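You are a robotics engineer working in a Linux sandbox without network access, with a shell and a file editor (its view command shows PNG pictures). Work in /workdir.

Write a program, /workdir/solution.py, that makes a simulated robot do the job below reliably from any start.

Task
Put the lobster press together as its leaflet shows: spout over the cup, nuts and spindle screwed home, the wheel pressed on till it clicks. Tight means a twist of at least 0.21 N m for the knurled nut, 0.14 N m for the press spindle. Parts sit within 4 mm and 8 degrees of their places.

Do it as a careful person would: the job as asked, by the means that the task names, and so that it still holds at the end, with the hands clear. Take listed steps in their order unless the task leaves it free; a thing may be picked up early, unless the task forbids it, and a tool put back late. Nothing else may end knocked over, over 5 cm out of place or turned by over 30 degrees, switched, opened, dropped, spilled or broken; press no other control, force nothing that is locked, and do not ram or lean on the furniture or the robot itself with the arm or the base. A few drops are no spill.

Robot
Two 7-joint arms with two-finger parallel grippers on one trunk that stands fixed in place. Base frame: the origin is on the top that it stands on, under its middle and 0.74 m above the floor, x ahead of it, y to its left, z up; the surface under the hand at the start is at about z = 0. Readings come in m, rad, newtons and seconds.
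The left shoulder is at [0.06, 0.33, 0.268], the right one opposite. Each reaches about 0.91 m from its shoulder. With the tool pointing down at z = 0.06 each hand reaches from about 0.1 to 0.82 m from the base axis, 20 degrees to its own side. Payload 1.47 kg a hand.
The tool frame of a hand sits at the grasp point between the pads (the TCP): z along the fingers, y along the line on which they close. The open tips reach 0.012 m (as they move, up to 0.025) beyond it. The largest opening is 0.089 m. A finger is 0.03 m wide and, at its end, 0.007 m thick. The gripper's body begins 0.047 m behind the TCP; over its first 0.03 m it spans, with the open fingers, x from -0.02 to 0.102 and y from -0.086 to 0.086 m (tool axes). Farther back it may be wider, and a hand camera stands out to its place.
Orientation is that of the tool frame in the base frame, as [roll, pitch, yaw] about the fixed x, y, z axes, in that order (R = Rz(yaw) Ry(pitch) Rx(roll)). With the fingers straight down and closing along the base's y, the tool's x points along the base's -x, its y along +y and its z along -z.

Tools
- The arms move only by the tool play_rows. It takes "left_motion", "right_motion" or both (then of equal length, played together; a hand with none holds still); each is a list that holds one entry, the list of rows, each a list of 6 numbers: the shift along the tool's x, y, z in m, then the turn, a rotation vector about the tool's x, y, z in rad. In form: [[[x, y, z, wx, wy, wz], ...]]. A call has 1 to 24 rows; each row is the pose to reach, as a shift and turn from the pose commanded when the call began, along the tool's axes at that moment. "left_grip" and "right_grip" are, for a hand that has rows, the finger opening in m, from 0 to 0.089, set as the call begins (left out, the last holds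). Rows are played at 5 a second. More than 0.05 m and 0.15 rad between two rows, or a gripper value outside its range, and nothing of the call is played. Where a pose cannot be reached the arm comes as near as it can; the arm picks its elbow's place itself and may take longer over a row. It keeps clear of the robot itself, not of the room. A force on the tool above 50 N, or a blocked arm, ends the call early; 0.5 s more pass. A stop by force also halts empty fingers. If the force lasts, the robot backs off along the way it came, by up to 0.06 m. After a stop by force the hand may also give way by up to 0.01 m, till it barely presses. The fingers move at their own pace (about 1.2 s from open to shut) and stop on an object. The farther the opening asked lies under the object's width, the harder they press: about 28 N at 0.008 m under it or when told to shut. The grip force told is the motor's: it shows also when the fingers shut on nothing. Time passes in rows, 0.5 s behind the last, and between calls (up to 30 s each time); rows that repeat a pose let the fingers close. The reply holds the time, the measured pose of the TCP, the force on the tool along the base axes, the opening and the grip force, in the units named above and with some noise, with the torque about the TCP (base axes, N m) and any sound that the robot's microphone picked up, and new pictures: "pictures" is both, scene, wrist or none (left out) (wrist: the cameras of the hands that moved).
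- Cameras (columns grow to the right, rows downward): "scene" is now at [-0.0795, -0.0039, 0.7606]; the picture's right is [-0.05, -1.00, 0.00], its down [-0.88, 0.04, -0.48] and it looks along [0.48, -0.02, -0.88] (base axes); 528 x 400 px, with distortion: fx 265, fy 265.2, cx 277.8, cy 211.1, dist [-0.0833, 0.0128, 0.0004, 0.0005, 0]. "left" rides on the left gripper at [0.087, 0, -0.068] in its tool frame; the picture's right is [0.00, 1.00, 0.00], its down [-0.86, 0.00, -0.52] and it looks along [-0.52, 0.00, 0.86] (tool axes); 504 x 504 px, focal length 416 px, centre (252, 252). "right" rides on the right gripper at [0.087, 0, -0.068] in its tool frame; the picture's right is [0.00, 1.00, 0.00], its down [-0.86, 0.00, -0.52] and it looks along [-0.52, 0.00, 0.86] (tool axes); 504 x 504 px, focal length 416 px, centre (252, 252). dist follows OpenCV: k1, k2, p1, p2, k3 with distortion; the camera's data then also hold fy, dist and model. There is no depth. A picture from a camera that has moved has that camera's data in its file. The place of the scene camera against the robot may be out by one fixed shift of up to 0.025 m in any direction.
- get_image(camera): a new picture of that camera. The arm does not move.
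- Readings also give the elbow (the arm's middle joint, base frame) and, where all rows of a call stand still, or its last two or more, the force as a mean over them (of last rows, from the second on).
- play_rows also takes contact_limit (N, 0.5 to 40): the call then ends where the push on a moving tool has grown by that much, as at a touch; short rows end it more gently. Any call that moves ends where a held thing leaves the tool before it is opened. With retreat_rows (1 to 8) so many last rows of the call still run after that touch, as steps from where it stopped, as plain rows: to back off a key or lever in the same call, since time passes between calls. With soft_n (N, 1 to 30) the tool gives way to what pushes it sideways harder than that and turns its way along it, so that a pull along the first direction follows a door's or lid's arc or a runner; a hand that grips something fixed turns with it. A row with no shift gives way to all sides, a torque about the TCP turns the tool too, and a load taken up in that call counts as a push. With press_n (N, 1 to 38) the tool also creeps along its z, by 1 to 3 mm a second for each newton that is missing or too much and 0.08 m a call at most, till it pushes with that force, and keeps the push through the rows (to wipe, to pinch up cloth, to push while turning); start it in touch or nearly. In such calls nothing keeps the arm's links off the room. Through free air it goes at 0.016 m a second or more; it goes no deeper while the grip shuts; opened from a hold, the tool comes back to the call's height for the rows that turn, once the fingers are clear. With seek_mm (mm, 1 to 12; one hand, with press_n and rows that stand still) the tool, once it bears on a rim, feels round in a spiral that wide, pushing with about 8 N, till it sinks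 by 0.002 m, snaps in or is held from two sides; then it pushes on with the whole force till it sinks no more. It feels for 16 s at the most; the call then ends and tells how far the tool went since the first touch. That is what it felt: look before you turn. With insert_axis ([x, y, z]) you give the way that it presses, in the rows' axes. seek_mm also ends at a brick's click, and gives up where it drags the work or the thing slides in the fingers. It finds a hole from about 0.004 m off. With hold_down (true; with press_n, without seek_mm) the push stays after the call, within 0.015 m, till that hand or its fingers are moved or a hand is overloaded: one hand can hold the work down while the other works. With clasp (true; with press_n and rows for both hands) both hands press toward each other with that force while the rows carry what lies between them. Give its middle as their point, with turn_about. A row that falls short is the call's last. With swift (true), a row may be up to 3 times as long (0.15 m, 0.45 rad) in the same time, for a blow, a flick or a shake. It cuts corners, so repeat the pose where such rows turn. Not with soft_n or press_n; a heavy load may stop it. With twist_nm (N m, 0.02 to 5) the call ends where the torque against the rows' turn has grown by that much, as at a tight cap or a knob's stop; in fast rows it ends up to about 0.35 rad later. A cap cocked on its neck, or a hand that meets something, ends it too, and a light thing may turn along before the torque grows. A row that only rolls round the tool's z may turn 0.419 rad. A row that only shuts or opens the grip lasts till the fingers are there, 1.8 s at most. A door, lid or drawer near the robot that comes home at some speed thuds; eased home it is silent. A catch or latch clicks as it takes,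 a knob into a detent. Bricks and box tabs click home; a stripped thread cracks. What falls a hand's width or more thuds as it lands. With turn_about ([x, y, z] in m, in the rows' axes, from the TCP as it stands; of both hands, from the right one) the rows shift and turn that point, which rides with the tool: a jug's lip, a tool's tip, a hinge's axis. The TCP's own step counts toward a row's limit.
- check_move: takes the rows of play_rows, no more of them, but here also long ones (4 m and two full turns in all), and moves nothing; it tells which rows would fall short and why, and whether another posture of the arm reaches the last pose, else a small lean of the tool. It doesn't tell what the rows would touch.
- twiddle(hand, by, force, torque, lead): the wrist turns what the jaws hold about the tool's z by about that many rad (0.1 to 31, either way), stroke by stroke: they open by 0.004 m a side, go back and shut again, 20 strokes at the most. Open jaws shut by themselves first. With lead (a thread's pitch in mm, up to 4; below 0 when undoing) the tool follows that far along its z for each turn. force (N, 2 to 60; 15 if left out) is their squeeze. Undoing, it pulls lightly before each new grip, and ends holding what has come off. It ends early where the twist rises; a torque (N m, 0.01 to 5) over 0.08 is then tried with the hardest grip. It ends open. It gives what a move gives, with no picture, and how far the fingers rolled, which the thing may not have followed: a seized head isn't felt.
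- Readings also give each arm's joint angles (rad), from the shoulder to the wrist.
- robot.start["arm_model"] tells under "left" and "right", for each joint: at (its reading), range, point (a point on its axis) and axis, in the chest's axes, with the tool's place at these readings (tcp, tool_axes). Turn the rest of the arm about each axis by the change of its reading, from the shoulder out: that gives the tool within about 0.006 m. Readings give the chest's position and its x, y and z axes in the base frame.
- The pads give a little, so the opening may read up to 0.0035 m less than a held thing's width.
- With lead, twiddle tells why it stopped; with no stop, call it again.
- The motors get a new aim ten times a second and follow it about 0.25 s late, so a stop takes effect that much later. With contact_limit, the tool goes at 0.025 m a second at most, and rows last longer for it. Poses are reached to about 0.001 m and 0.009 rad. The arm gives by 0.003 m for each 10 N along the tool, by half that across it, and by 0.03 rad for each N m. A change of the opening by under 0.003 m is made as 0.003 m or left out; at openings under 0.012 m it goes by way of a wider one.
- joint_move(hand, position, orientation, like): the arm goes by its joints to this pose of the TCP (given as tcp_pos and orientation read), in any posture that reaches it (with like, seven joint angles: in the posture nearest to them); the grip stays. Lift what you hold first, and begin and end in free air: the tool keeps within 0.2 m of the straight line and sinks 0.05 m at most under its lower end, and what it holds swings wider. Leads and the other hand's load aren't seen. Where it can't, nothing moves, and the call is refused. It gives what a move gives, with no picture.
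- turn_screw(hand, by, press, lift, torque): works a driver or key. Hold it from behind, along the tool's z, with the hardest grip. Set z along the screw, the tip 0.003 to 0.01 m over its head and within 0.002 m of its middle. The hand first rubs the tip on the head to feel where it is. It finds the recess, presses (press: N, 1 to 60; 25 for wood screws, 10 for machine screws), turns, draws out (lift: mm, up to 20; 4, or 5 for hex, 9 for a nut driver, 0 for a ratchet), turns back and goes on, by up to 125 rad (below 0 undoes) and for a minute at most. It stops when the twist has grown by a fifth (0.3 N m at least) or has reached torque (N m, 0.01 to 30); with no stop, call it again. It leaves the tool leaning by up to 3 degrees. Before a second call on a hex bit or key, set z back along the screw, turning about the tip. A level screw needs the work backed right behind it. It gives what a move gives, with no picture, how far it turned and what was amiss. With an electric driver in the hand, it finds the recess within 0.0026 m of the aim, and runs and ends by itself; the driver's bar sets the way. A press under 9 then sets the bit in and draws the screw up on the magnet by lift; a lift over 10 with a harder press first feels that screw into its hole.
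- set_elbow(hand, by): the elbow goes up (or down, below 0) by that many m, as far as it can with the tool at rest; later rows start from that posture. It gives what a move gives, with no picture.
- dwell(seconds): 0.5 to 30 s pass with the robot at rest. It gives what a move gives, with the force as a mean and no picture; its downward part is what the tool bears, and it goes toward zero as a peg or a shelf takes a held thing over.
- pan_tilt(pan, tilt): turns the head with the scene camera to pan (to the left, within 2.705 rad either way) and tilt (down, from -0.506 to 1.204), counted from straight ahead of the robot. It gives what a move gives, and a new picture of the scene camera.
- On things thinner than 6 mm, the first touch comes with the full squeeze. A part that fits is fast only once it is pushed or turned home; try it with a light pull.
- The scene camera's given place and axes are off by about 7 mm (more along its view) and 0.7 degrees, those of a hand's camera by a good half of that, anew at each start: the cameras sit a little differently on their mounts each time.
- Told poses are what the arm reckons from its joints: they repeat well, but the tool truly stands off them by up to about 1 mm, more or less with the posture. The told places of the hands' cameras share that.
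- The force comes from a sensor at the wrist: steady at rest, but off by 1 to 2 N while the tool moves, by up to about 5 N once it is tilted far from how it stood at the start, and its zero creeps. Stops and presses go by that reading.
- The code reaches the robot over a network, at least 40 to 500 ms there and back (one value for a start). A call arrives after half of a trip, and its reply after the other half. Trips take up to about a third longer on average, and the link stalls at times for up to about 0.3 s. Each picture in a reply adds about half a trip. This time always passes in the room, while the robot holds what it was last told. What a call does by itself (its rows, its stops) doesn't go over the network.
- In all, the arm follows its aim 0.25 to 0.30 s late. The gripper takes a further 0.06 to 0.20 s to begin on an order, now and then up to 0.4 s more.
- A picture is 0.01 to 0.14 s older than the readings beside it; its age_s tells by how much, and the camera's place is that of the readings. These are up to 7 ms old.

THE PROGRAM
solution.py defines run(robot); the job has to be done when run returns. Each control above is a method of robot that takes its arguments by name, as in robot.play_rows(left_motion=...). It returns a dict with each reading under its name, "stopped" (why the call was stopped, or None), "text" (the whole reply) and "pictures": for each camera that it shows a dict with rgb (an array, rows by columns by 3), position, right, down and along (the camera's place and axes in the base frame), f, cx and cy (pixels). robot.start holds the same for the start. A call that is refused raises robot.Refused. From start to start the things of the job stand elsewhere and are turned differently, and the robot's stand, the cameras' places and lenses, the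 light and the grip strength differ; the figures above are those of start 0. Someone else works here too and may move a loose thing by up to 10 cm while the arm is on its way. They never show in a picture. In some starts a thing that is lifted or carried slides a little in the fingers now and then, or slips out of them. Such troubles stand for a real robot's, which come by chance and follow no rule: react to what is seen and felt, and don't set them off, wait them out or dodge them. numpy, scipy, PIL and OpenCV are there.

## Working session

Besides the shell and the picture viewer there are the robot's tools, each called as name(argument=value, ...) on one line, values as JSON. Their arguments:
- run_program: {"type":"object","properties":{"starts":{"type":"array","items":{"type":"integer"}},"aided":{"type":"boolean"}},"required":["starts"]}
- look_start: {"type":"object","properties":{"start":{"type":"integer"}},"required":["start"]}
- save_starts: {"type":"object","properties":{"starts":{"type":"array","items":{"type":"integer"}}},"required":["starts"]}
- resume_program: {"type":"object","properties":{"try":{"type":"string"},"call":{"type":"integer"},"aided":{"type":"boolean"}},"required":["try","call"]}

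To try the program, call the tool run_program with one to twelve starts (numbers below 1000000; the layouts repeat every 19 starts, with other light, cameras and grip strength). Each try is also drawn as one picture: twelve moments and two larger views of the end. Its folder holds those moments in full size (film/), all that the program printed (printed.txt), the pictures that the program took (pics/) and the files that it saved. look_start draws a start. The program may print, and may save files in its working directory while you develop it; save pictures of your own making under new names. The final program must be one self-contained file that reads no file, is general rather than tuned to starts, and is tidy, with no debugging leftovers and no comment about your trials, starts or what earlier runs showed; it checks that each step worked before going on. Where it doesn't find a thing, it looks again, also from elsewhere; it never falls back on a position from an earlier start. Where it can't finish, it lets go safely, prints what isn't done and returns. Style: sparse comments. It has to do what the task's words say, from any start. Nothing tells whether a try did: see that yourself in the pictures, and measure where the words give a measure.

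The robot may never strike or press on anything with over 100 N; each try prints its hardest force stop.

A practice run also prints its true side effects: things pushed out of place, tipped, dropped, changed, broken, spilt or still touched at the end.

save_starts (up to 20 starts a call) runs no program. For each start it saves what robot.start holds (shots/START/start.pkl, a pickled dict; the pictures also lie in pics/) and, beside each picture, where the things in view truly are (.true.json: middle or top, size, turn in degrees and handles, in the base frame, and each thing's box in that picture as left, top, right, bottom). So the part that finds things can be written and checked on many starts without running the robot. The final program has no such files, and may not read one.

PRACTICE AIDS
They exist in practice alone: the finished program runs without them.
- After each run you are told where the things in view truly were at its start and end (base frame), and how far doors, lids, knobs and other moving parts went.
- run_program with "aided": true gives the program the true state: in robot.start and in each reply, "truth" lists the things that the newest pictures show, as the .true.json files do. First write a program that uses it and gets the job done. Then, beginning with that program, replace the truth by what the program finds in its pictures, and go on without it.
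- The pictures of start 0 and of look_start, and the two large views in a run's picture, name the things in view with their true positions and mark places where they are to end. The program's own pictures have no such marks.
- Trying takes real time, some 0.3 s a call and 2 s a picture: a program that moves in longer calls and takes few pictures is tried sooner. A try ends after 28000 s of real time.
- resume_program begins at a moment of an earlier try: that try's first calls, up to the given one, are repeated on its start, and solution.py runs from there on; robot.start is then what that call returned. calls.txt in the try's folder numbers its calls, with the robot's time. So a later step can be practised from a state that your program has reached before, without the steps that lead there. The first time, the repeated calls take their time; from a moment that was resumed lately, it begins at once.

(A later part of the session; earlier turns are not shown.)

```bash
cd /workdir; cat dev/drop2.py; cat dev/hooks.py; cat dev/build.sh
```

```text
def run(robot):
    job = Job(robot); job.survey(); w = job.world; pl = job.planner; rng = np.random.default_rng(int(abs(w.base.pose.p[1]) * 1e7)); dead = set()
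    def truth(shape, near):
        T = [(t['centre'], t.get('tilt')) for t in job.link.state.get('truth') or [] if _TN.get(t['name']) == shape.name]
        return min(T, key=lambda t: norm(vec(*t[0]) - near), default=None)
    def fetch(shape, near):
        """normal recovery up to the grasp that could go on to the press"""
        step = next(s for s in STEPS if s.shape is shape); pl.forget(); c0 = _c[0]
        for attempt in range(10):
            with job.recovering(shape.name):
                job.tidy_up()
                twins = [t for t in w.loose if t.shape is shape]
                if near is not None and not w.missing(shape) and len(twins) > 1:
                    far = max(twins, key=lambda t: norm(t.middle - home.get(shape, UP)) < 0.005); far.shape = copy.copy(shape)
                else: far = None
                try:
                    snap(job); plan, direct = job.choose(step)
                finally:
                    if far is not None: far.shape = shape
                log('==', shape.name, plan.hand.name, 'cost', plan.cost, 'tilt', plan.part.tilt, 'direct', direct, 'doubt', plan.grasp.doubt, 'to', Thing(shape, plan.goal).tilt, plan.goal.p, '#', _c[0])
                if not direct:
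                    job.shift(plan); plan.hand.look(); log('STAGED', shape.name, truth(shape, plan.goal.p), plan.goal.p); continue
                job.take(plan); plan.hand.move(plan.hand.pose.raised(0.03)); job.eyes.check_hold(plan.hand)
                log('GOT', shape.name, 'attempts', attempt + 1, 'calls', _c[0] - c0)
                return plan
        log('DEAD', shape.name); dead.add(shape)
    home = {}
    def drop(plan, flip):
        hand, shape = plan.hand, plan.part.shape
        others = [t for t in w.loose if t.shape is shape]
        if others: home[shape] = others[0].middle
        for _ in range(300):
            if flip:
                spots = pl.free_spots(hand, shape); spot = spots[rng.integers(len(spots))] + 0.06 * UP
            else:
                side = rng.choice([-1, 1]); d = rng.uniform(0.012, 0.035) + 0.015 * (shape in (SPINDLE, COLUMN))
                spot = w.base.pose(vec(rng.uniform(-0.1, 0.05), side * (0.1075 + d), 0) if rng.uniform() < 0.7 else vec(-0.1175 - d, rng.uniform(-0.09, 0.09), 0)) + UP * rng.uniform(0.05, 0.1)
                if shape is WHEEL:
                    spots = pl.free_spots(hand, shape); spot = spots[rng.integers(len(spots))] + rng.uniform(0.1, 0.2) * UP
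            R = tool_down(rng.uniform(0, 6.28), rng.uniform(-1.3, 1.3)) @ rot([rng.uniform(-0.5, 0.5), 0, 0])
            tool = Pose(spot - R @ hand.held.middle, R)
            balls = hand.outline().at(tool, tool.raised(0.03), backed(tool, 0.03))
            if min((t.distance(spot[None] * [1, 1, 0] + 0.01 * UP)[0] for t in w.loose), default=1) > 0.06 and w.clearance(balls).min() > 0.01 and balls.lowest().min() > 0.01 and hand.strain([tool.raised(0.03), tool, backed(tool, 0.03)], hand.other.parked_body(), 2.5) < 2.5: break
        else:
            log('no drop spot'); return job.put_aside(hand)
        hand.travel(tool.raised(0.03), [tool]); hand.move(tool)
        hand.held = None; hand.grip(hand.gap + 0.02); hand.move(backed(hand.pose, 0.03)); job.link.call('dwell', seconds=1.5)
        return spot
    def overturn():
        part = next(t for t in w.loose if t.shape is WHEEL); here = list(pl.options(WHEEL, part.pose, part))
        for hand in dict.fromkeys(h for _, h in here):
            for spot in pl.free_spots(hand, WHEEL, part)[:2]:
                for yaw in rng.permutation(8) * math.pi / 4:
                    pose = WHEEL.resting(112, yaw); plan = pl.plan(part, pose.shifted(spot - 0.027 * pose.axis * [1, 1, 0]), 0.0, 6, here)
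                    if plan and pl.can_draw_back(plan):
                        job.shift(plan); job.lost.clear(); return spot
        log('no overturn')
    for shape in (WHEEL, NUT, FOOT, SPINDLE, NUT, WHEEL, FOOT, NUT, SPINDLE):
        if shape in dead: continue
        near = None
        try:
            with job.recovering(shape.name):
                job.tidy_up()
                if shape is WHEEL and rng.uniform() < 0.8: near = overturn()
                if near is None:
                    plan = fetch(shape, None)
                    near = plan and drop(plan, False)
                if near is None: continue
                before = list(w.loose); job.eyes.search(near, 0.12, {shape: shape.tips}, limit=12)
                found = next((t for t in w.loose if t not in before), None)
                log('DROPPED', shape.name, 'true', truth(shape, near if found is None else found.middle), 'found', found and (found.shape.name, _r(found.middle), round(math.degrees(found.tilt)), _r(found.score)), 'from base', found and _r(w.base.distance(found.dots).min()), '#', _c[0])
                if found is None or found.tilt > 0.2 or w.base.distance(found.dots).min() < 0.015:
                    plan = fetch(shape, near)
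                    if plan: job.put_aside(plan.hand)
        except Hopeless as e:
            log('DEAD', shape.name, e); dead.add(shape)
    job.withdraw()
_print0=_print
def print(*a): log('!!',*a,'#',_c[0])


# ---- dev hooks
import pickle, time
_T0=time.process_time()
def _r(x): return np.round(x,4 if np.abs(x).max(initial=0)<1 else 1).tolist() if isinstance(x,np.ndarray) else (round(float(x),3) if isinstance(x,(float,np.floating)) else x)
_LOG=open('log.txt','a',buffering=1)
def log(*a): _print(*[_r(x) for x in a],file=_LOG)
_print=print
def print(*a): _print(*a,'#',_c[0]); log('!!',*a,'#',_c[0])
_look=Hand.look; _n=[0]
def _look2(self,*a,**k):
    v=_look(self,*a,**k); st=self.link.state; _n[0]+=1; v.n=_n[0]
    pickle.dump(dict(st['pictures'][self.name],truth=st.get('truth'),hand=self.name,mount=(self.mount.p,self.mount.R),call=_c[0],
        held=self.held and (self.held.shape.name,self.held.pose.p,self.held.pose.R),
        state={k:v for k,v in st.items() if k not in('pictures','truth')}),open(f'v{_n[0]:03d}.pkl','wb'))
    return v
Hand.look=_look2
_call=Link.call; _c=[0]
def _call2(self,control,**k):
    _c[0]+=1
    try: r=_call(self,control,**k)
    except Setback as e:
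        log('  REFUSED',_c[0],control,str(e)[:150]); raise
    st=r.get('stopped')
    if (st and 'changed by as much' not in st and control!='twiddle') or r.get('heard'): log('  call',_c[0],control,'t',self.state['clock'],str(st)[:200],r.get('heard'))
    for l in extra(r.get('text','')):
        if 'out of reach' in l: log('  call',_c[0],l[:200])
    return r
Link.call=_call2
def note(hand,tag,end=None):
    s=hand.link.state; t=s.get('text','')
    log('   ',tag,'#',_c[0],'t',s['clock'],None if end is None else ((hand.pose.p-end.p)*1000).round(1),None if end is None else (rotvec(hand.pose.R@end.R.T)*1000).round(),'F',hand.reading('contact_force'),'gap',hand.gap*1000,[l[:16] if 'changed by as much' in l else l[:200] for l in extra(t)])
def extra(t): return [l for l in t.split('\n') if not l.startswith(('left_','right_','clock','chest','head pan','left joints','right joints'))]
def snap(job,**more):
    w=job.world; P=lambda p:(p.p,p.R); T=lambda t:t and (t.shape.name,P(t.pose))
    pickle.dump(dict(arm=job.link.state['arm_model'],base=T(w.base),board=T(w.board),leaflet=T(w.leaflet),loose=[T(t) for t in w.loose],placed=[T(t) for t in w.placed],
      hands=[(P(h.mount),h.site and P(h.site),T(h.held),h.parked) for h in job.hands],more=more,
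      seated={STEPS.index(s):w.placed.index(t) for s,t in job.seated.items()},done=[STEPS.index(s) for s in job.done]),open(f's{_c[0]:03d}.pkl','wb'))
def restore(robot,blob):
    import base64; d=pickle.loads(base64.b64decode(blob)); S={s.name:s for s in [*KIT,BASE,BOARD,LEAFLET]}; T=lambda t:t and Thing(S[t[0]],Pose(*t[1]))
    robot.start['arm_model']=d['arm']; robot.start['pictures']={h:robot.get_image(camera=h)['pictures'][h] for h in HANDS}
    job=Job(robot); w=job.world; w.base,w.board,w.leaflet=T(d['base']),T(d['board']),T(d['leaflet']); w.loose=[T(t) for t in d['loose']]; w.placed=[T(t) for t in d['placed']]
    for h,(m,s,held,p) in zip(job.hands,d['hands']):
        h.mount,h.site,h.held,h.parked=Pose(*m),s and Pose(*s),T(held),p
        h.lens=View(robot.start['pictures'][h.name],h.pose@h.mount); h.lens.mount_on(h.pose,h.mount,WIDE); h.pinch=h.gap
    job.seated={STEPS[i]:w.placed[k] for i,k in d.get('seated',{}).items()}; job.done=[STEPS[i] for i in d.get('done',[])]
    return job,d['more']
_search=Eyes.search
def _search2(self,*a,**k):
    n0,t0=_n[0],time.process_time(); before=list(self.world.loose); _search(self,*a,**k)
    log('  search views',n0+1,_n[0],'cpu',time.process_time()-t0,'t',self.link.state['clock'],[(t.shape.name,_r(t.middle*1000),_r(t.tilt),_r(t.score)) for t in self.world.loose if t not in before],'missing',[s.name for s in KIT if self.world.missing(s)])
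Eyes.search=_search2
_TN={'juice pot':'pot','strainer basket':'basket','press ram':'ram','sauce cup':'cup','column foot':'foot','fluted column':'column','press bridge':'bridge','knurled nut':'nut','press spindle':'spindle','hand wheel':'wheel'}
_check=Eyes.check_hold
def _check2(self,hand):
    before=hand.pose@hand.held.pose; _check(self,hand); T=[t for t in self.link.state.get('truth') or [] if _TN.get(t['name'])==hand.held.shape.name]
    if T:
        sh=hand.held.shape; now=hand.pose@hand.held.pose; mid=(sh.skin.min(0)+sh.skin.max(0))/2; t=min(T,key=lambda t:norm(vec(*t['centre'])-now(mid)))
        log('   TRUE-before',(vec(*t['centre'])-before(mid))@hand.pose.R*1000,'TRUE-est',(vec(*t['centre'])-now(mid))@hand.pose.R*1000,'tilt true',t.get('tilt'),'est',round(math.degrees(angle(now.axis,UP)),1))
Eyes.check_hold=_check2
_swing=Hand.swing_to
def _swing2(self,q):
    r=_swing(self,q)
    if r or np.abs(self.q-q).max()>0.05: log('  swing',_c[0],r,(self.q-q))
    return r
Hand.swing_to=_swing2
_travel=Hand.travel
def _travel2(self,*a,**k):
    t0=time.process_time(); _travel(self,*a,**k); room=self.elbow_room(self.q[None])[0]
    if room<0.008 or time.process_time()-t0>4: log('  travel',_c[0],'room',room*1000,'cpu',time.process_time()-t0)
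Hand.travel=_travel2
_look3=Hand.look
def _look4(self):
    before=self.pose; v=_look3(self); s,t=before.gap_to(self.pose)
    if s>0.0003 or t>0.002: log('  unsteady',v.n,s*1000,t*1000)
    return v
Hand.look=_look4
#!/bin/bash
# usage: build.sh [extra files]
cd /workdir; cat src/*.py "$@" > solution.py; python -c "import ast;ast.parse(open('solution.py').read())"; wc -l solution.py
```

```bash
cd /workdir; for s in 14 16 17 2 3 5 7 9; do echo "--- $s"; grep -E "DROPPED|DEAD|!!|shove|no overturn|STAGED wheel" runs/035_start$s/log.txt | cut -c1-170 | sed 's/from base/fb/; s/DROPPED/D/' | awk '{k=$0; sub(/# [0-9]+$/,"",k); if(k!=p) print; p=k}'; done | tail -130
```

```text
D foot true ([0.306, -0.023, 0.009], 0) found ('foot', [0.3065, -0.0222, 0.0091], 0, 0.835) fb 0.003 # 494
!! The foot: slipped out of the fingers. # 504
D nut true ([0.272, 0.236, 0.013], 0) found ('nut', [0.2722, 0.2378, 0.012], 0, 0.74) fb 0.012 # 564
!! The spindle: slipped out of the fingers. # 598
D spindle true ([0.319, -0.021, 0.014], 92) found ('spindle', [0.3194, -0.0206, 0.0144], 90, 0.683) fb 0.0 # 655
!! The spindle: lies otherwise than it seemed. # 659
!! The spindle: slipped out of the fingers. # 674
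!! The spindle: can't be grasped as it lies. # 682
== shove spindle right [0.3509, -0.036, 0.0387] [0.286, -0.0395, 0.0387] # 700
    shoved # 707 t 1343.2 [0.2, -0.3, 0.6] [7.0, 1.0, -1.0] F [-1.6, -0.1, -0.1] gap 0.0 ['stops so far: 1']
!! The spindle: can't be grasped as it lies. # 708
--- 16
no overturn
D wheel true ([0.15, 0.251, 0.014], 0) found ('wheel', [0.1501, 0.2502, 0.0138], 0, 0.787) fb 0.153 # 64
!! The nut: is no longer where it was. # 74
D nut true ([0.196, -0.084, 0.013], 0) found ('nut', [0.1968, -0.0837, 0.0119], 0, 0.817) fb 0.007 # 109
!! The foot: slipped out of the fingers. # 145
D foot true ([0.198, -0.103, 0.009], 0) found ('foot', [0.1974, -0.1031, 0.0082], 0, 0.815) fb 0.005 # 179
!! The foot: slipped out of the fingers. # 195
D spindle true ([0.28, -0.197, 0.013], 73) found ('spindle', [0.2794, -0.1971, 0.0111], 74, 0.585) fb 0.03 # 230
D nut true ([0.166, -0.038, 0.013], 0) found ('nut', [0.1665, -0.0378, 0.0121], 0, 0.852) fb 0.037 # 286
D wheel true ([0.537, -0.324, 0.014], 180) found ('wheel', [0.5365, -0.3237, 0.0129], 180, 0.75) fb 0.173 # 315
!! The wheel: it is out of reach. # 325
!! The wheel: is no longer where it was. # 340
!! The wheel: it is out of reach. # 357
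D foot true ([0.152, -0.125, 0.009], 180) found ('foot', [0.1524, -0.1246, 0.0086], 0, 0.792) fb 0.05 # 452
D nut true ([0.134, -0.095, 0.012], 134) found ('nut', [0.1345, -0.0953, 0.0125], 135, 0.67) fb 0.069 # 485
D spindle true ([0.163, -0.226, 0.013], 73) found ('spindle', [0.164, -0.2253, 0.0132], 74, 0.735) fb 0.067 # 579
--- 17
no overturn
D wheel true ([0.524, -0.306, 0.014], 0) found ('wheel', [0.5229, -0.3067, 0.0126], 0, 0.838) fb 0.191 # 57
D nut true ([0.201, 0.13, 0.012], 135) found ('nut', [0.2009, 0.1288, 0.0125], 135, 0.695) fb 0.012 # 85
D foot true ([0.23, 0.136, 0.009], 0) found ('foot', [0.2303, 0.1356, 0.0085], 0, 0.849) fb 0.01 # 173
D spindle true ([0.224, 0.183, 0.013], 73) found ('spindle', [0.2244, 0.1826, 0.0132], 76, 0.756) fb 0.051 # 224
D nut true ([0.099, 0.146, 0.013], 0) found ('nut', [0.0989, 0.1447, 0.0118], 0, 0.789) fb 0.11 # 279
no overturn
D wheel true ([0.295, -0.42, 0.014], 0) found ('wheel', [0.2942, -0.4206, 0.0134], 0, 0.816) fb 0.268 # 305
D foot true ([0.296, 0.136, 0.016], 90) found ('foot', [0.2962, 0.1349, 0.0155], 90, 0.723) fb 0.014 # 332
D nut true ([0.296, 0.127, 0.013], 180) found ('nut', [0.2969, 0.1262, 0.0158], 17, 0.724) fb 0.0 # 434
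DEAD nut
D spindle true ([0.169, 0.121, 0.013], 73) found ('spindle', [0.1694, 0.1214, 0.013], 74, 0.742) fb 0.03 # 676
--- 2
D wheel true ([0.233, 0.099, 0.014], 180) found ('wheel', [0.2327, 0.0993, 0.014], 180, 0.856) fb 0.144 # 68
STAGED wheel ([0.42, 0.19, 0.014], 0) [0.5427, 0.16, 0.0425]
D nut true ([0.317, -0.319, 0.012], 135) found ('nut', [0.3185, -0.3197, 0.0167], 18, 0.747) fb -0.0 # 155
!! The nut: lies otherwise than it seemed. # 159
!! The nut: slipped out of the fingers. # 177
!! The foot: is no longer where it was. # 218
D foot true ([0.307, -0.321, 0.015], 90) found ('foot', [0.3074, -0.3209, 0.0158], 90, 0.7) fb 0.001 # 260
!! The foot: can't be grasped as it lies. # 260
!! The foot: the fingers missed it. # 277
== shove foot right [0.3385, -0.3204, 0.0399] [0.2769, -0.3411, 0.0399] # 277
    shoved # 283 t 610.2 [0.2, 0.1, 0.2] [4.0, -4.0, -2.0] F [0.2, 0.8, 0.6] gap 0.0 []
!! The foot: can't be grasped as it lies. # 284
D spindle true ([0.356, -0.382, 0.021], 73) found ('spindle', [0.3559, -0.3827, 0.0216], 78, 0.696) fb 0.059 # 374
D nut true ([0.344, -0.323, 0.015], 90) found ('nut', [0.3437, -0.323, 0.0143], 90, 0.588) fb 0.003 # 451
D wheel true ([0.498, 0.254, 0.014], 0) found ('wheel', [0.498, 0.2543, 0.0137], 0, 0.846) fb 0.299 # 508
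D foot true ([0.326, -0.321, 0.016], 90) found ('foot', [0.3267, -0.3219, 0.0158], 90, 0.747) fb 0.002 # 537
!! The foot: the fingers missed it. # 548
== shove foot right [0.3574, -0.3279, 0.0403] [0.2429, -0.3385, 0.0403] # 548
    shoved # 555 t 1169.9 [-1.2, -0.1, -0.6] [-1.0, -8.0, -2.0] F [0.2, 0.4, 0.8] gap 0.0 []
!! The foot: can't be grasped as it lies. # 556
D nut true ([0.351, 0.02, 0.013], 0) found ('nut', [0.351, 0.0197, 0.0126], 0, 0.829) fb 0.094 # 618
D spindle true ([0.296, -0.346, 0.037], 0) found ('spindle', [0.2975, -0.3458, 0.0372], 0, 0.79) fb 0.035 # 648
--- 3
D wheel true ([0.518, -0.329, 0.014], 180) found ('wheel', [0.5178, -0.3284, 0.0132], 180, 0.796) fb 0.237 # 61
STAGED wheel ([0.518, -0.329, 0.014], 180) [0.39, -0.36, 0.0]
DEAD wheel
D nut true ([0.448, -0.103, 0.023], 90) found ('nut', [0.4487, -0.1024, 0.022], 90, 0.664) fb 0.035 # 303
D foot true ([0.435, -0.076, 0.013], 15) found ('foot', [0.4344, -0.0765, 0.0121], 16, 0.811) fb 0.006 # 401
!! The foot: the hand met something. # 407
D spindle true ([0.408, -0.094, 0.02], 57) found ('spindle', [0.4084, -0.0937, 0.0201], 58, 0.647) fb 0.019 # 463
!! The spindle: lies otherwise than it seemed. # 470
D nut true ([0.267, -0.066, 0.014], 90) found ('nut', [0.2665, -0.0662, 0.014], 90, 0.616) fb 0.002 # 523
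D foot true ([0.409, -0.07, 0.016], 90) found ('foot', [0.4091, -0.0702, 0.0153], 90, 0.721) fb 0.001 # 595
!! The foot: can't be grasped as it lies. # 595
== shove foot right [0.3782, -0.0685, 0.0395] [0.4391, -0.0911, 0.0395] # 625
!! The foot: can't be grasped as it lies. # 630
== shove foot right [0.3777, -0.0689, 0.0399] [0.4385, -0.0918, 0.0399] # 638
!! The foot: can't be grasped as it lies. # 643
== shove foot right [0.3777, -0.0682, 0.04] [0.4382, -0.0919, 0.04] # 657
!! The foot: can't be grasped as it lies. # 662
DEAD foot
--- 5
D wheel true ([0.156, 0.099, 0.014], 180) found ('wheel', [0.156, 0.0989, 0.0134], 180, 0.834) fb 0.172 # 62
STAGED wheel ([0.186, 0.239, 0.014], 180) [0.19, 0.2327, 0.0425]
!! The wheel: the fingers missed it. # 110
!! The wheel: is no longer where it was. # 117
STAGED wheel ([0.189, 0.138, 0.116], 92) [0.19, 0.2327, 0.0425]
DEAD wheel the wheel is not in sight
D nut true ([0.213, -0.322, 0.013], 0) found ('nut', [0.2929, -0.3336, 0.0144], 91, 0.749) fb 0.015 # 433
D foot true ([0.409, -0.322, 0.015], 90) found ('foot', [0.4091, -0.322, 0.0156], 90, 0.731) fb 0.003 # 540
!! The foot: can't be grasped as it lies. # 540
--- 7
no overturn
D wheel true ([0.076, 0.15, 0.014], 0) found ('wheel', [0.0761, 0.1503, 0.0139], 0, 0.838) fb 0.164 # 59
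!! The nut: is no longer where it was. # 68
D nut true ([0.299, -0.176, 0.012], 135) found ('nut', [0.2989, -0.1776, 0.0128], 135, 0.78) fb 0.007 # 103
D foot true ([0.229, -0.014, 0.009], 0) found ('foot', [0.23, -0.0152, 0.0092], 0, 0.827) fb 0.023 # 199
D spindle true ([0.321, -0.173, 0.023], 57) found ('spindle', [0.3206, -0.1726, 0.023], 59, 0.701) fb 0.001 # 230
!! The spindle: lies otherwise than it seemed. # 234
D nut true ([0.298, -0.17, 0.013], 0) found ('nut', [0.2988, -0.1707, 0.0124], 0, 0.808) fb 0.003 # 288
!! The nut: slipped out of the fingers. # 298
D wheel true ([0.55, -0.443, 0.014], 180) found ('wheel', [0.55, -0.4434, 0.0129], 180, 0.795) fb 0.26 # 359
STAGED wheel ([0.228, -0.217, 0.118], 80) [0.1373, -0.22, 0.0425]
STAGED wheel ([0.147, -0.219, 0.02], 159) [0.1373, -0.22, 0.0425]
STAGED wheel ([0.228, -0.223, 0.119], 85) [0.1373, -0.22, 0.0425]
STAGED wheel ([0.244, -0.252, 0.019], 12) [0.1373, -0.22, 0.0425]
D foot true ([0.203, -0.056, 0.016], 90) found ('foot', [0.203, -0.057, 0.0157], 90, 0.745) fb 0.05 # 543
D nut true ([0.392, -0.333, 0.023], 90) found ('nut', [0.3912, -0.333, 0.0221], 91, 0.645) fb 0.168 # 620
!! The nut: lies otherwise than it seemed. # 645
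D spindle true ([0.212, -0.003, 0.014], 92) found ('spindle', [0.2124, -0.0033, 0.0136], 90, 0.748) fb 0.037 # 699
--- 9
no overturn
D wheel true ([0.318, -0.376, 0.014], 0) found ('wheel', [0.3182, -0.3765, 0.0136], 0, 0.824) fb 0.275 # 75
D nut true ([0.334, -0.066, 0.014], 90) found ('nut', [0.3332, -0.0662, 0.014], 90, 0.609) fb -0.0 # 104
D foot true ([0.276, 0.239, 0.009], 180) found ('foot', [0.2757, 0.2385, 0.0086], 0, 0.835) fb 0.062 # 181
D spindle true ([0.246, -0.071, 0.014], 92) found ('spindle', [0.2463, -0.0716, 0.0139], 90, 0.738) fb 0.004 # 210
!! The spindle: lies otherwise than it seemed. # 239
D nut true ([0.068, 0.003, 0.012], 135) found None fb None # 329
no overturn
D wheel true ([0.319, -0.264, 0.022], 0) found ('wheel', [0.3186, -0.2639, 0.0218], 0, 0.566) fb 0.162 # 421
D foot true ([0.364, -0.021, 0.009], 0) found ('foot', [0.3158, 0.2389, 0.009], 0, 0.842) fb 0.062 # 486
!! The nut: is no longer where it was. # 493
D nut true ([0.131, 0.02, 0.015], 90) found ('nut', [0.1304, 0.0199, 0.0146], 90, 0.776) fb 0.025 # 599
D spindle true ([0.073, 0.035, 0.014], 92) found ('spindle', [0.0734, 0.0352, 0.0143], 92, 0.714) fb 0.068 # 692
!! The spindle: lies otherwise than it seemed. # 696
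!! The spindle: the fingers met something. # 755
!! The spindle: lies otherwise than it seemed. # 761
DEAD spindle
```

```bash
cd /workdir; cat src/j_job.py
```

```text
# ---------------------------------------------------------------- the job

THREAD_PITCH, THREAD_LENGTH = 1.5, 9.3 * MM


class Step:
    """A part's place on the base (mm). It starts to engage `lead` above where it rests before it is made fast."""

    def __init__(self, shape, place, lead, yaw=0.0, torque=0.0):
        self.shape, self.lead, self.torque = shape, lead * MM, torque
        self.place = Pose(vec(*place) * MM, yaw_rot(yaw))
        self.rest = self.place.raised(THREAD_LENGTH if torque else 1.2 * MM if shape is WHEEL else 0.0)


STEPS = [Step(CUP, (-82, 0, 20), 5.5), Step(POT, (0, 0, 20), 5.5, math.pi), Step(BASKET, (0, 0, 24), 62),
         Step(RAM, (0, 0, 28), 78),
         *(Step(FOOT, (0, y, 20), 148) for y in (80, -80)),
         *(Step(COLUMN, (0, y, 38), 130) for y in (80, -80)),
         Step(BRIDGE, (0, 0, 138), 30, math.pi / 2),
         *(Step(NUT, (0, y, 156), 3, torque=0.31) for y in (80, -80)),
         Step(SPINDLE, (0, 0, 127.8), 19, torque=0.21), Step(WHEEL, (0, 0, 170.2), 14.5)]


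def aligned(hand, goal):
    """The tool pose, near the present one, that puts the held part at the goal."""
    now, period = hand.pose @ hand.held.pose, hand.held.shape.period
    R = swing(now.axis, goal.axis)
    if period:
        turn = rotvec(goal.R @ (R @ now.R).T) @ goal.axis
        R = rot(goal.axis * ((turn + period / 2) % period - period / 2)) @ R
    return Pose(goal.p, R @ now.R) @ hand.held.pose.inv()


def sits_right(found, goal, leeway=1.0):
    shift, turn = found.pose.gap_to(goal)
    return found.score > 0.45 and shift < 0.0032 * leeway and turn < 0.1 * leeway


class Job:
    def __init__(self, robot):
        self.link, self.world = Link(robot), World()
        self.hands = [Hand(name, self.link, self.world) for name in HANDS]
        self.hands[0].other, self.hands[1].other = self.hands[1], self.hands[0]
        self.eyes, self.planner = Eyes(self.link, self.world, self.hands), Planner(self.world, self.hands)
        self.lost, self.awkward, self.seated, self.done = [], [], {}, []

    def survey(self):
        for _ in range(3):
            with self.recovering("bench"):
                self.eyes.find_press()
                views = [view for hand in self.hands for view in self.eyes.calibrate(hand)]
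                return self.eyes.search(self.world.base.pose.p, 0.5, {}, views)
        raise Hopeless("the bench could not be surveyed")

    def choose(self, step):
        """A plan that takes a part to its place, or else to a handier spot."""
        world, shape = self.world, step.shape
        for doubted in (SMALL_BRASS if shape in SMALL_BRASS else (), KIT):
            if not any(t.shape is shape for t in world.loose):
                world.loose = [t for t in world.loose if t.shape not in doubted]
                self.eyes.search(world.base.pose.p, 0.6, {shape: (*shape.tips, 22, 45, 67, 112, 135)}, limit=24)
        parts, goal, best = [t for t in world.loose if t.shape is shape], world.base.pose @ step.rest, None
        parts = [t for t in parts if norm((t.pose.p - goal.p)[:2]) < 0.03] or parts
        if not parts:
            raise Hopeless(f"the {shape.name} is not in sight")
        for part in parts:
            if shape in (FOOT, COLUMN) and part.tilt > 0.7:
                part.pose = max((part.pose, flipped(part).pose), key=lambda p: len(list(self.planner.options(shape, p, part))))
        for part in parts:
            best = self.planner.plan(part, goal, step.lead, best.cost if best else DEAREST) or best
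        if best is not None:
            detour = best.cost > DEAR and self.planner.staging(best.part, goal, step.lead, best.cost - 1.5)
            return detour or best, not detour
        for part in parts:
            best = self.planner.staging(part, goal, step.lead) or self.planner.unblocking(part) or self.planner.freeing(part)
            if best is not None:
                return best, False
        self.planner.forget()
        part = parts[-1]
        if any(norm(part.middle - p) < 0.02 for p in self.awkward):
            self.shove(part)
        self.awkward.append(part.middle)
        world.loose.remove(part)
        raise Lost(shape, part.middle, "can't be grasped as it lies")

    def shove(self, part):
        hand, start, end = self.planner.shoving(part) or (None,) * 3
        if hand is not None:
            log("== shove", part.shape.name, hand.name, start.p, end.p, "#", _c[0])
            hand.other.park()
            hand.travel(start.raised(0.08), [start, end], grip=0.0)
            if not hand.sink(start.p[2], 0.005, 5):
                hand.move(end, step=0.005, contact_limit=10)
                note(hand, "shoved", end)
            hand.move(hand.pose.raised(0.08), step=0.012)

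    def approach(self, plan):
        """Brings the open fingers round the part, measuring it on the way."""
        hand, part, planned = plan.hand, plan.part, plan.tool
        hand.other.park()
        hand.travel(backed(planned, 0.11), [backed(planned, 0.03), planned], grip=plan.opening)
        for distance in (0.04, 0.012):
            if not self.eyes.confirm(part, hand.look()):
                self.world.loose.remove(part)
                raise Lost(part.shape, part.middle, "is no longer where it was")
            shift, turn = planned.gap_to(plan.tool)
            if shift > 0.012 or turn > 0.2 or self.planner.finger_room(plan.tool, plan.opening, part) < 0:
                raise Moved("lies otherwise than it seemed")
            if hand.move(backed(plan.tool, distance), step=0.012, contact_limit=6):
                raise Setback("the hand met something")
        if hand.move(plan.tool, step=0.004, contact_limit=5) and hand.pose.gap_to(plan.tool)[0] > 0.003:
            raise Setback("the fingers met something")

    def take(self, plan):
        hand, part = plan.hand, plan.part
        try:
            self.approach(plan)
            hand.grip(0.0)
            note(hand, "gripped", plan.tool)
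            if abs(hand.gap - plan.grasp.width) > plan.grasp.doubt:
                hand.grip(plan.opening)
                raise Setback("the fingers missed it")
        except Setback as trouble:
            if not isinstance(trouble, (Lost, Moved)):
                self.planner.failed.append((hand, plan.tool))
                part.close_views = []
            if hand.pose.gap_to(plan.tool)[0] < 0.08:
                hand.move(backed(hand.pose, 0.07), step=0.02)
            raise
        held, planned = hand.pose.inv() @ part.pose, plan.tool.inv() @ part.pose
        held.p[1] = planned.p[1]
        hand.held, hand.pinch = Thing(part.shape, held), hand.gap
        self.world.loose.remove(part)
        hand.lift()

    def bring(self, hand, goal, lead, end, opening):
        """Holds the part just above the goal; gives the tool pose that will set it there."""
        hand.travel(end.raised(lead + HOVER), way_out(end))
        self.eyes.check_hold(hand)
        end = aligned(hand, goal)
        if self.planner.finger_room(end, opening) < -0.001:
            raise Setback("has slid too far in the fingers")
        way = glide(hand.pose, end.raised(lead + 0.01)) + glide(end.raised(lead + 0.01), end)
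        if len(hand.arm.follow(hand.q, way)) <= len(way):
            hand.travel(end.raised(lead + HOVER), way_out(end))
        hand.move(end.raised(lead + 0.012))
        hand.settle(end.raised(lead + 0.004))
        return end

    def slide_on(self, hand, lead, end):
        """Lowers the held part into its place; False if it stays on the rim."""
        def above():
            return hand.pose.p[2] - end.p[2]

        rim = max(lead - 0.0035, 0.003)
        hand.sink(end.p[2] + max(lead - 0.01, -0.004), 0.002, 6)
        note(hand, "entered", end)
        if above() > rim and lead > 0.004:
            hand.seek(8, 3)
            note(hand, "sought", end)
        if above() > rim + (0.002 if lead < 0.004 else 0):
            return False
        for free_it in (lambda: hand.seek(10, 2), hand.relax) * 2 * (lead > 0.006):
            if above() > 0.008:
                hand.sink(end.p[2] + 0.005, 0.005, 9)
            if above() < 0.008:
                hand.sink(end.p[2] - 0.004, 0.002, 6)
            note(hand, "slid", end)
            if above() < 0.003:
                break
            free_it()
            note(hand, "freed", end)
        return above() < max(0.003, lead - 0.03)

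    def insert(self, hand, goal, lead, end, opening):
        for _ in range(3):
            end = self.bring(hand, goal, lead, end, opening)
            if self.slide_on(hand, lead, end):
                return
            hand.move(hand.pose.raised(end.p[2] + lead + 0.02 - hand.pose.p[2]), step=0.012)
        raise Setback("doesn't go into its place")

    def let_go(self, hand, opening, toppling=False):
        hand.held = None
        hand.grip(opening)
        if toppling:
            hand.move(hand.pose.shifted(-DRAW * hand.pose.axis), step=0.005)
        hand.move(backed(hand.pose, 0.075), step=0.02)

    def set_down(self, hand, goal, end, opening):
        part = Thing(hand.held.shape, goal)
        end = self.bring(hand, goal, 0.0, end, opening)
        hand.sink(end.p[2] - 0.006, 0.002, 4)
        self.let_go(hand, opening, askew(part))
        if askew(part):
            self.lost.append(Lost(part.shape, part.middle, "was left to topple"))
        else:
            self.world.loose.append(part)

    def put_aside(self, hand):
        """Sets the held part down on a free spot: as it rests well, or failing that as it hangs."""
        shape, planner = hand.held.shape, self.planner
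        grasp = Grasp(0.0, hand.held.pose.inv(), hand.pinch, spins_of(shape))
        hand.other.park()
        for goal in itertools.chain(*planner.rests(hand, shape)):
            leave = planner.easiest(hand, planner.stances(shape, goal, grasp), hand.pose, hand.other.body(), lead=0.0)[1]
            if leave is not None:
                return self.set_down(hand, goal, grasp.on(goal, leave[0]), leave[1])
        self.lay_down(hand)

    def lay_down(self, hand):
        shape, opening = hand.held.shape, hand.pinch + 0.014
        for spot, yaw in itertools.product(self.planner.free_spots(hand, shape), (0, 1.5, -1.5, 3)):
            end = Pose(spot, tool_down(hand.pose.yaw + math.pi + yaw))
            end = end.raised(spot[2] - hand.outline().at(end).lowest()[0])
            if any(hand.arrivals([end.raised(0.06), end])):
                hand.travel(end.raised(0.06), [end])
                hand.sink(end.p[2] - 0.01, 0.003, 4)
                self.let_go(hand, opening)
                self.lost.append(Lost(shape, spot, "was laid down"))
                return
        raise Setback("can't be put down")

    def shift(self, plan):
        self.take(plan)
        self.set_down(plan.hand, plan.goal, plan.grasp.on(plan.goal, plan.end_spin), plan.release)

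    def boxed_in(self):
        """The parts that the hands will hardly get at once the parts before them are on the press."""
        for i, step in enumerate(STEPS):
            placed = [Thing(s.shape, self.world.base.pose @ s.place) for s in STEPS[:i]]
            loose = [t for t in self.world.loose if any(t.shape is s.shape for s in STEPS[i:])]
            for part in loose:
                near = part.shape is step.shape and placed and self.world.base.distance(part.middle[None])[0] < 0.16
                if near and not any(self.planner.imagining(loose, placed).options(part.shape, part.pose, part, 1.1)):
                    yield part

    def make_room(self):
        for _ in range(6):
            with self.recovering("part beside the press"):
                self.tidy_up()
                plans = (self.planner.staging(part) or self.planner.unblocking(part) for part in self.boxed_in())
                plan = next(filter(None, plans), None)
                if plan is None:
                    return
                log("== early", plan.part.shape.name, plan.hand.name, plan.cost, plan.goal.p, "#", _c[0]); snap(self)
                self.shift(plan)

    def put(self, step):
        plan, direct = self.choose(step)
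        hand = plan.hand
        log("==", step.shape.name, hand.name, "cost", plan.cost, "lean", angle(plan.grasp.tool.axis, -UP), direct, "#", _c[0]); snap(self)
        if not direct:
            self.shift(plan)
            raise Moved(f"the {plan.part.shape.name} had to be set down elsewhere first")
        self.take(plan)
        goal = hand.site @ step.rest
        end = plan.grasp.on(goal, plan.end_spin)
        try:
            self.insert(hand, goal, step.lead, end, plan.release)
        except Lost as lost:
            if norm((lost.near - goal.p)[:2]) > 0.015:
                raise
        except Setback:
            self.planner.failed.append((hand, end))
            raise
        self.let_go(hand, plan.release)
        self.accept(hand, step)

    def accept(self, hand, step):
        found, goal = self.eyes.inspect(hand, step.shape, step.rest), hand.site @ step.rest
        if found.score < 0.45:
            raise Lost(step.shape, goal.p, "doesn't show in its place")
        if not sits_right(found, goal):
            self.world.loose.append(found)
            raise Moved("doesn't sit right")
        self.seated[step] = Thing(step.shape, self.world.base.pose @ step.rest)
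        self.world.placed.append(self.seated[step])

    def reach_over(self, part, tool_in_part, opening):
        """Brings a hand, pointing straight down, to a part that is on the press."""
        grasp = Grasp(0.0, tool_in_part, opening, np.arange(24) * math.tau / 24)
        stances = [(0.0, grasp.on(part.pose, spin), spin, opening) for spin in grasp.spins]
        rated = [(*self.planner.easiest(h, stances, h.pose, h.other.parked_body()), h) for h in self.hands]
        _, stance, hand = min(rated, key=lambda r: r[0] + 0.6 * r[2].parked)
        if stance is None:
            raise Setback("is out of reach")
        tool = grasp.on(hand.site @ self.world.base.pose.inv() @ part.pose, stance[0])
        self.planner.failed.append((hand, tool))
        hand.other.park()
        hand.travel(tool.raised(0.04), [tool], grip=opening)
        hand.settle(tool.raised(0.018))
        return hand, tool

    def screw_home(self, step):
        part = self.seated[step]
        point, width, past = SCREW_HOLDS[step.shape]
        grip = Pose(vec(*point) * MM + UP * (tip_depth(width * MM) - past * MM), DOWN)
        hand, tool = self.reach_over(part, grip, (width + 14) * MM)
        home, stops = (hand.site @ step.place @ grip).p, []
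        hand.sink(home[2] + 0.004, 0.004, 6)
        for height in (0.004, 0.004, *[0.0012] * 5):
            hand.settle(Pose(home + height * UP, swing(hand.pose.axis, -UP) @ hand.pose.R))
            stops.append(hand.act("twiddle", hand=hand.name, by=15.0, lead=THREAD_PITCH, torque=step.torque) or "")
            note(hand, "twiddle", Pose(home, tool.R))
            tight, missed = ["torque" in stop for stop in stops[-2:]] == [True, True], "nothing" in stops[-1]
            if tight or missed:
                break
        hand.move(hand.pose.raised(0.06), step=0.02, grip=0.07)
        found = self.eyes.inspect(hand, step.shape, step.place)
        if missed and found.score < 0.45:
            self.world.placed.remove(self.seated.pop(step))
            raise Lost(step.shape, home, "has come off")
        if not tight or found.pose.gap_to(hand.site @ step.place)[0] > 0.003:
            raise Setback("isn't screwed home")
        part.pose = self.world.base.pose @ step.place

    def press_home(self, step):
        """Pushes on the hub with the shut fingers until it clicks."""
        part, quiet = self.seated[step], self.seated[step].quiet
        hand, tool = self.reach_over(part, Pose(UP * (0.027 + tip_depth(0)), DOWN), 0.0)
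        hand.sink(tool.p[2] - 0.005, 0.002, 4)
        for force in (20, 30, 38):
            if not any(word in " ".join(self.link.sounds[quiet:]) for word in ("snap", "click")):
                hand.play([hand.pose] * 10, press_n=force)
                note(hand, f"press {force}", tool)
        hand.move(hand.pose.raised(0.06), step=0.02)
        if not any(word in " ".join(self.link.sounds[quiet:]) for word in ("snap", "click")):
            raise Setback("hasn't clicked")

    def tidy_up(self):
        """Puts down what a hand still holds and looks for what went astray."""
        for hand in self.hands:
            if hand.held is not None:
                self.put_aside(hand)
        while self.lost:
            lost = self.lost.pop()
            self.eyes.search(lost.near, 0.12, {lost.shape: lost.shape.tips}, limit=12)

    @contextmanager
    def recovering(self, name):
        try:
            yield
        except (Setback, ValueError, IndexError) as trouble:
            if isinstance(trouble, Lost):
                name = trouble.shape.name
                self.lost.append(trouble)
            print(f"The {name}: {trouble}.")

    def carry_out(self, step):
        self.planner.forget()
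        for _ in range(14):
            with self.recovering(step.shape.name):
                self.tidy_up()
                quiet = len(self.link.sounds)
                if step not in self.seated:
                    self.put(step)
                    self.seated[step].quiet = quiet
                if step.torque:
                    self.screw_home(step)
                elif step.shape is WHEEL:
                    self.press_home(step)
                self.done.append(step)
                return
        raise Hopeless(f"the {step.shape.name} could not be put in place")

    def review(self):
        """A last look at the two parts that nothing holds in place."""
        hand = min(self.hands, key=lambda h: h.parked)
        for step in STEPS[1::-1]:
            if not sits_right(self.eyes.inspect(hand, step.shape, step.place), hand.site @ step.place, 1.25):
                self.done.remove(step)

    def withdraw(self):
        """Leaves both hands empty and clear of the press."""
        for hand in self.hands:
            with self.recovering("last part"):
                if hand.held is not None:
                    self.put_aside(hand)
            with self.recovering("last part"):
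                if hand.held is not None:
                    hand.sink(0.0, 0.005, 4)
                    self.let_go(hand, hand.pinch + 0.014)
            with self.recovering(f"{hand.name} arm"):
                if self.world.base is not None:
                    hand.park()


def run(robot):
    job = Job(robot)
    try:
        job.survey()
        job.make_room()
        for step in STEPS:
            job.carry_out(step)
        with job.recovering("press"):
            job.review()
    except Hopeless as trouble:
        print(f"Giving up: {trouble}.")
    finally:
        job.withdraw()
    left = [step.shape.name for step in STEPS if step not in job.done]
    print("Not done: " + ", ".join(left) + "." if left else "The press is put together.")
```

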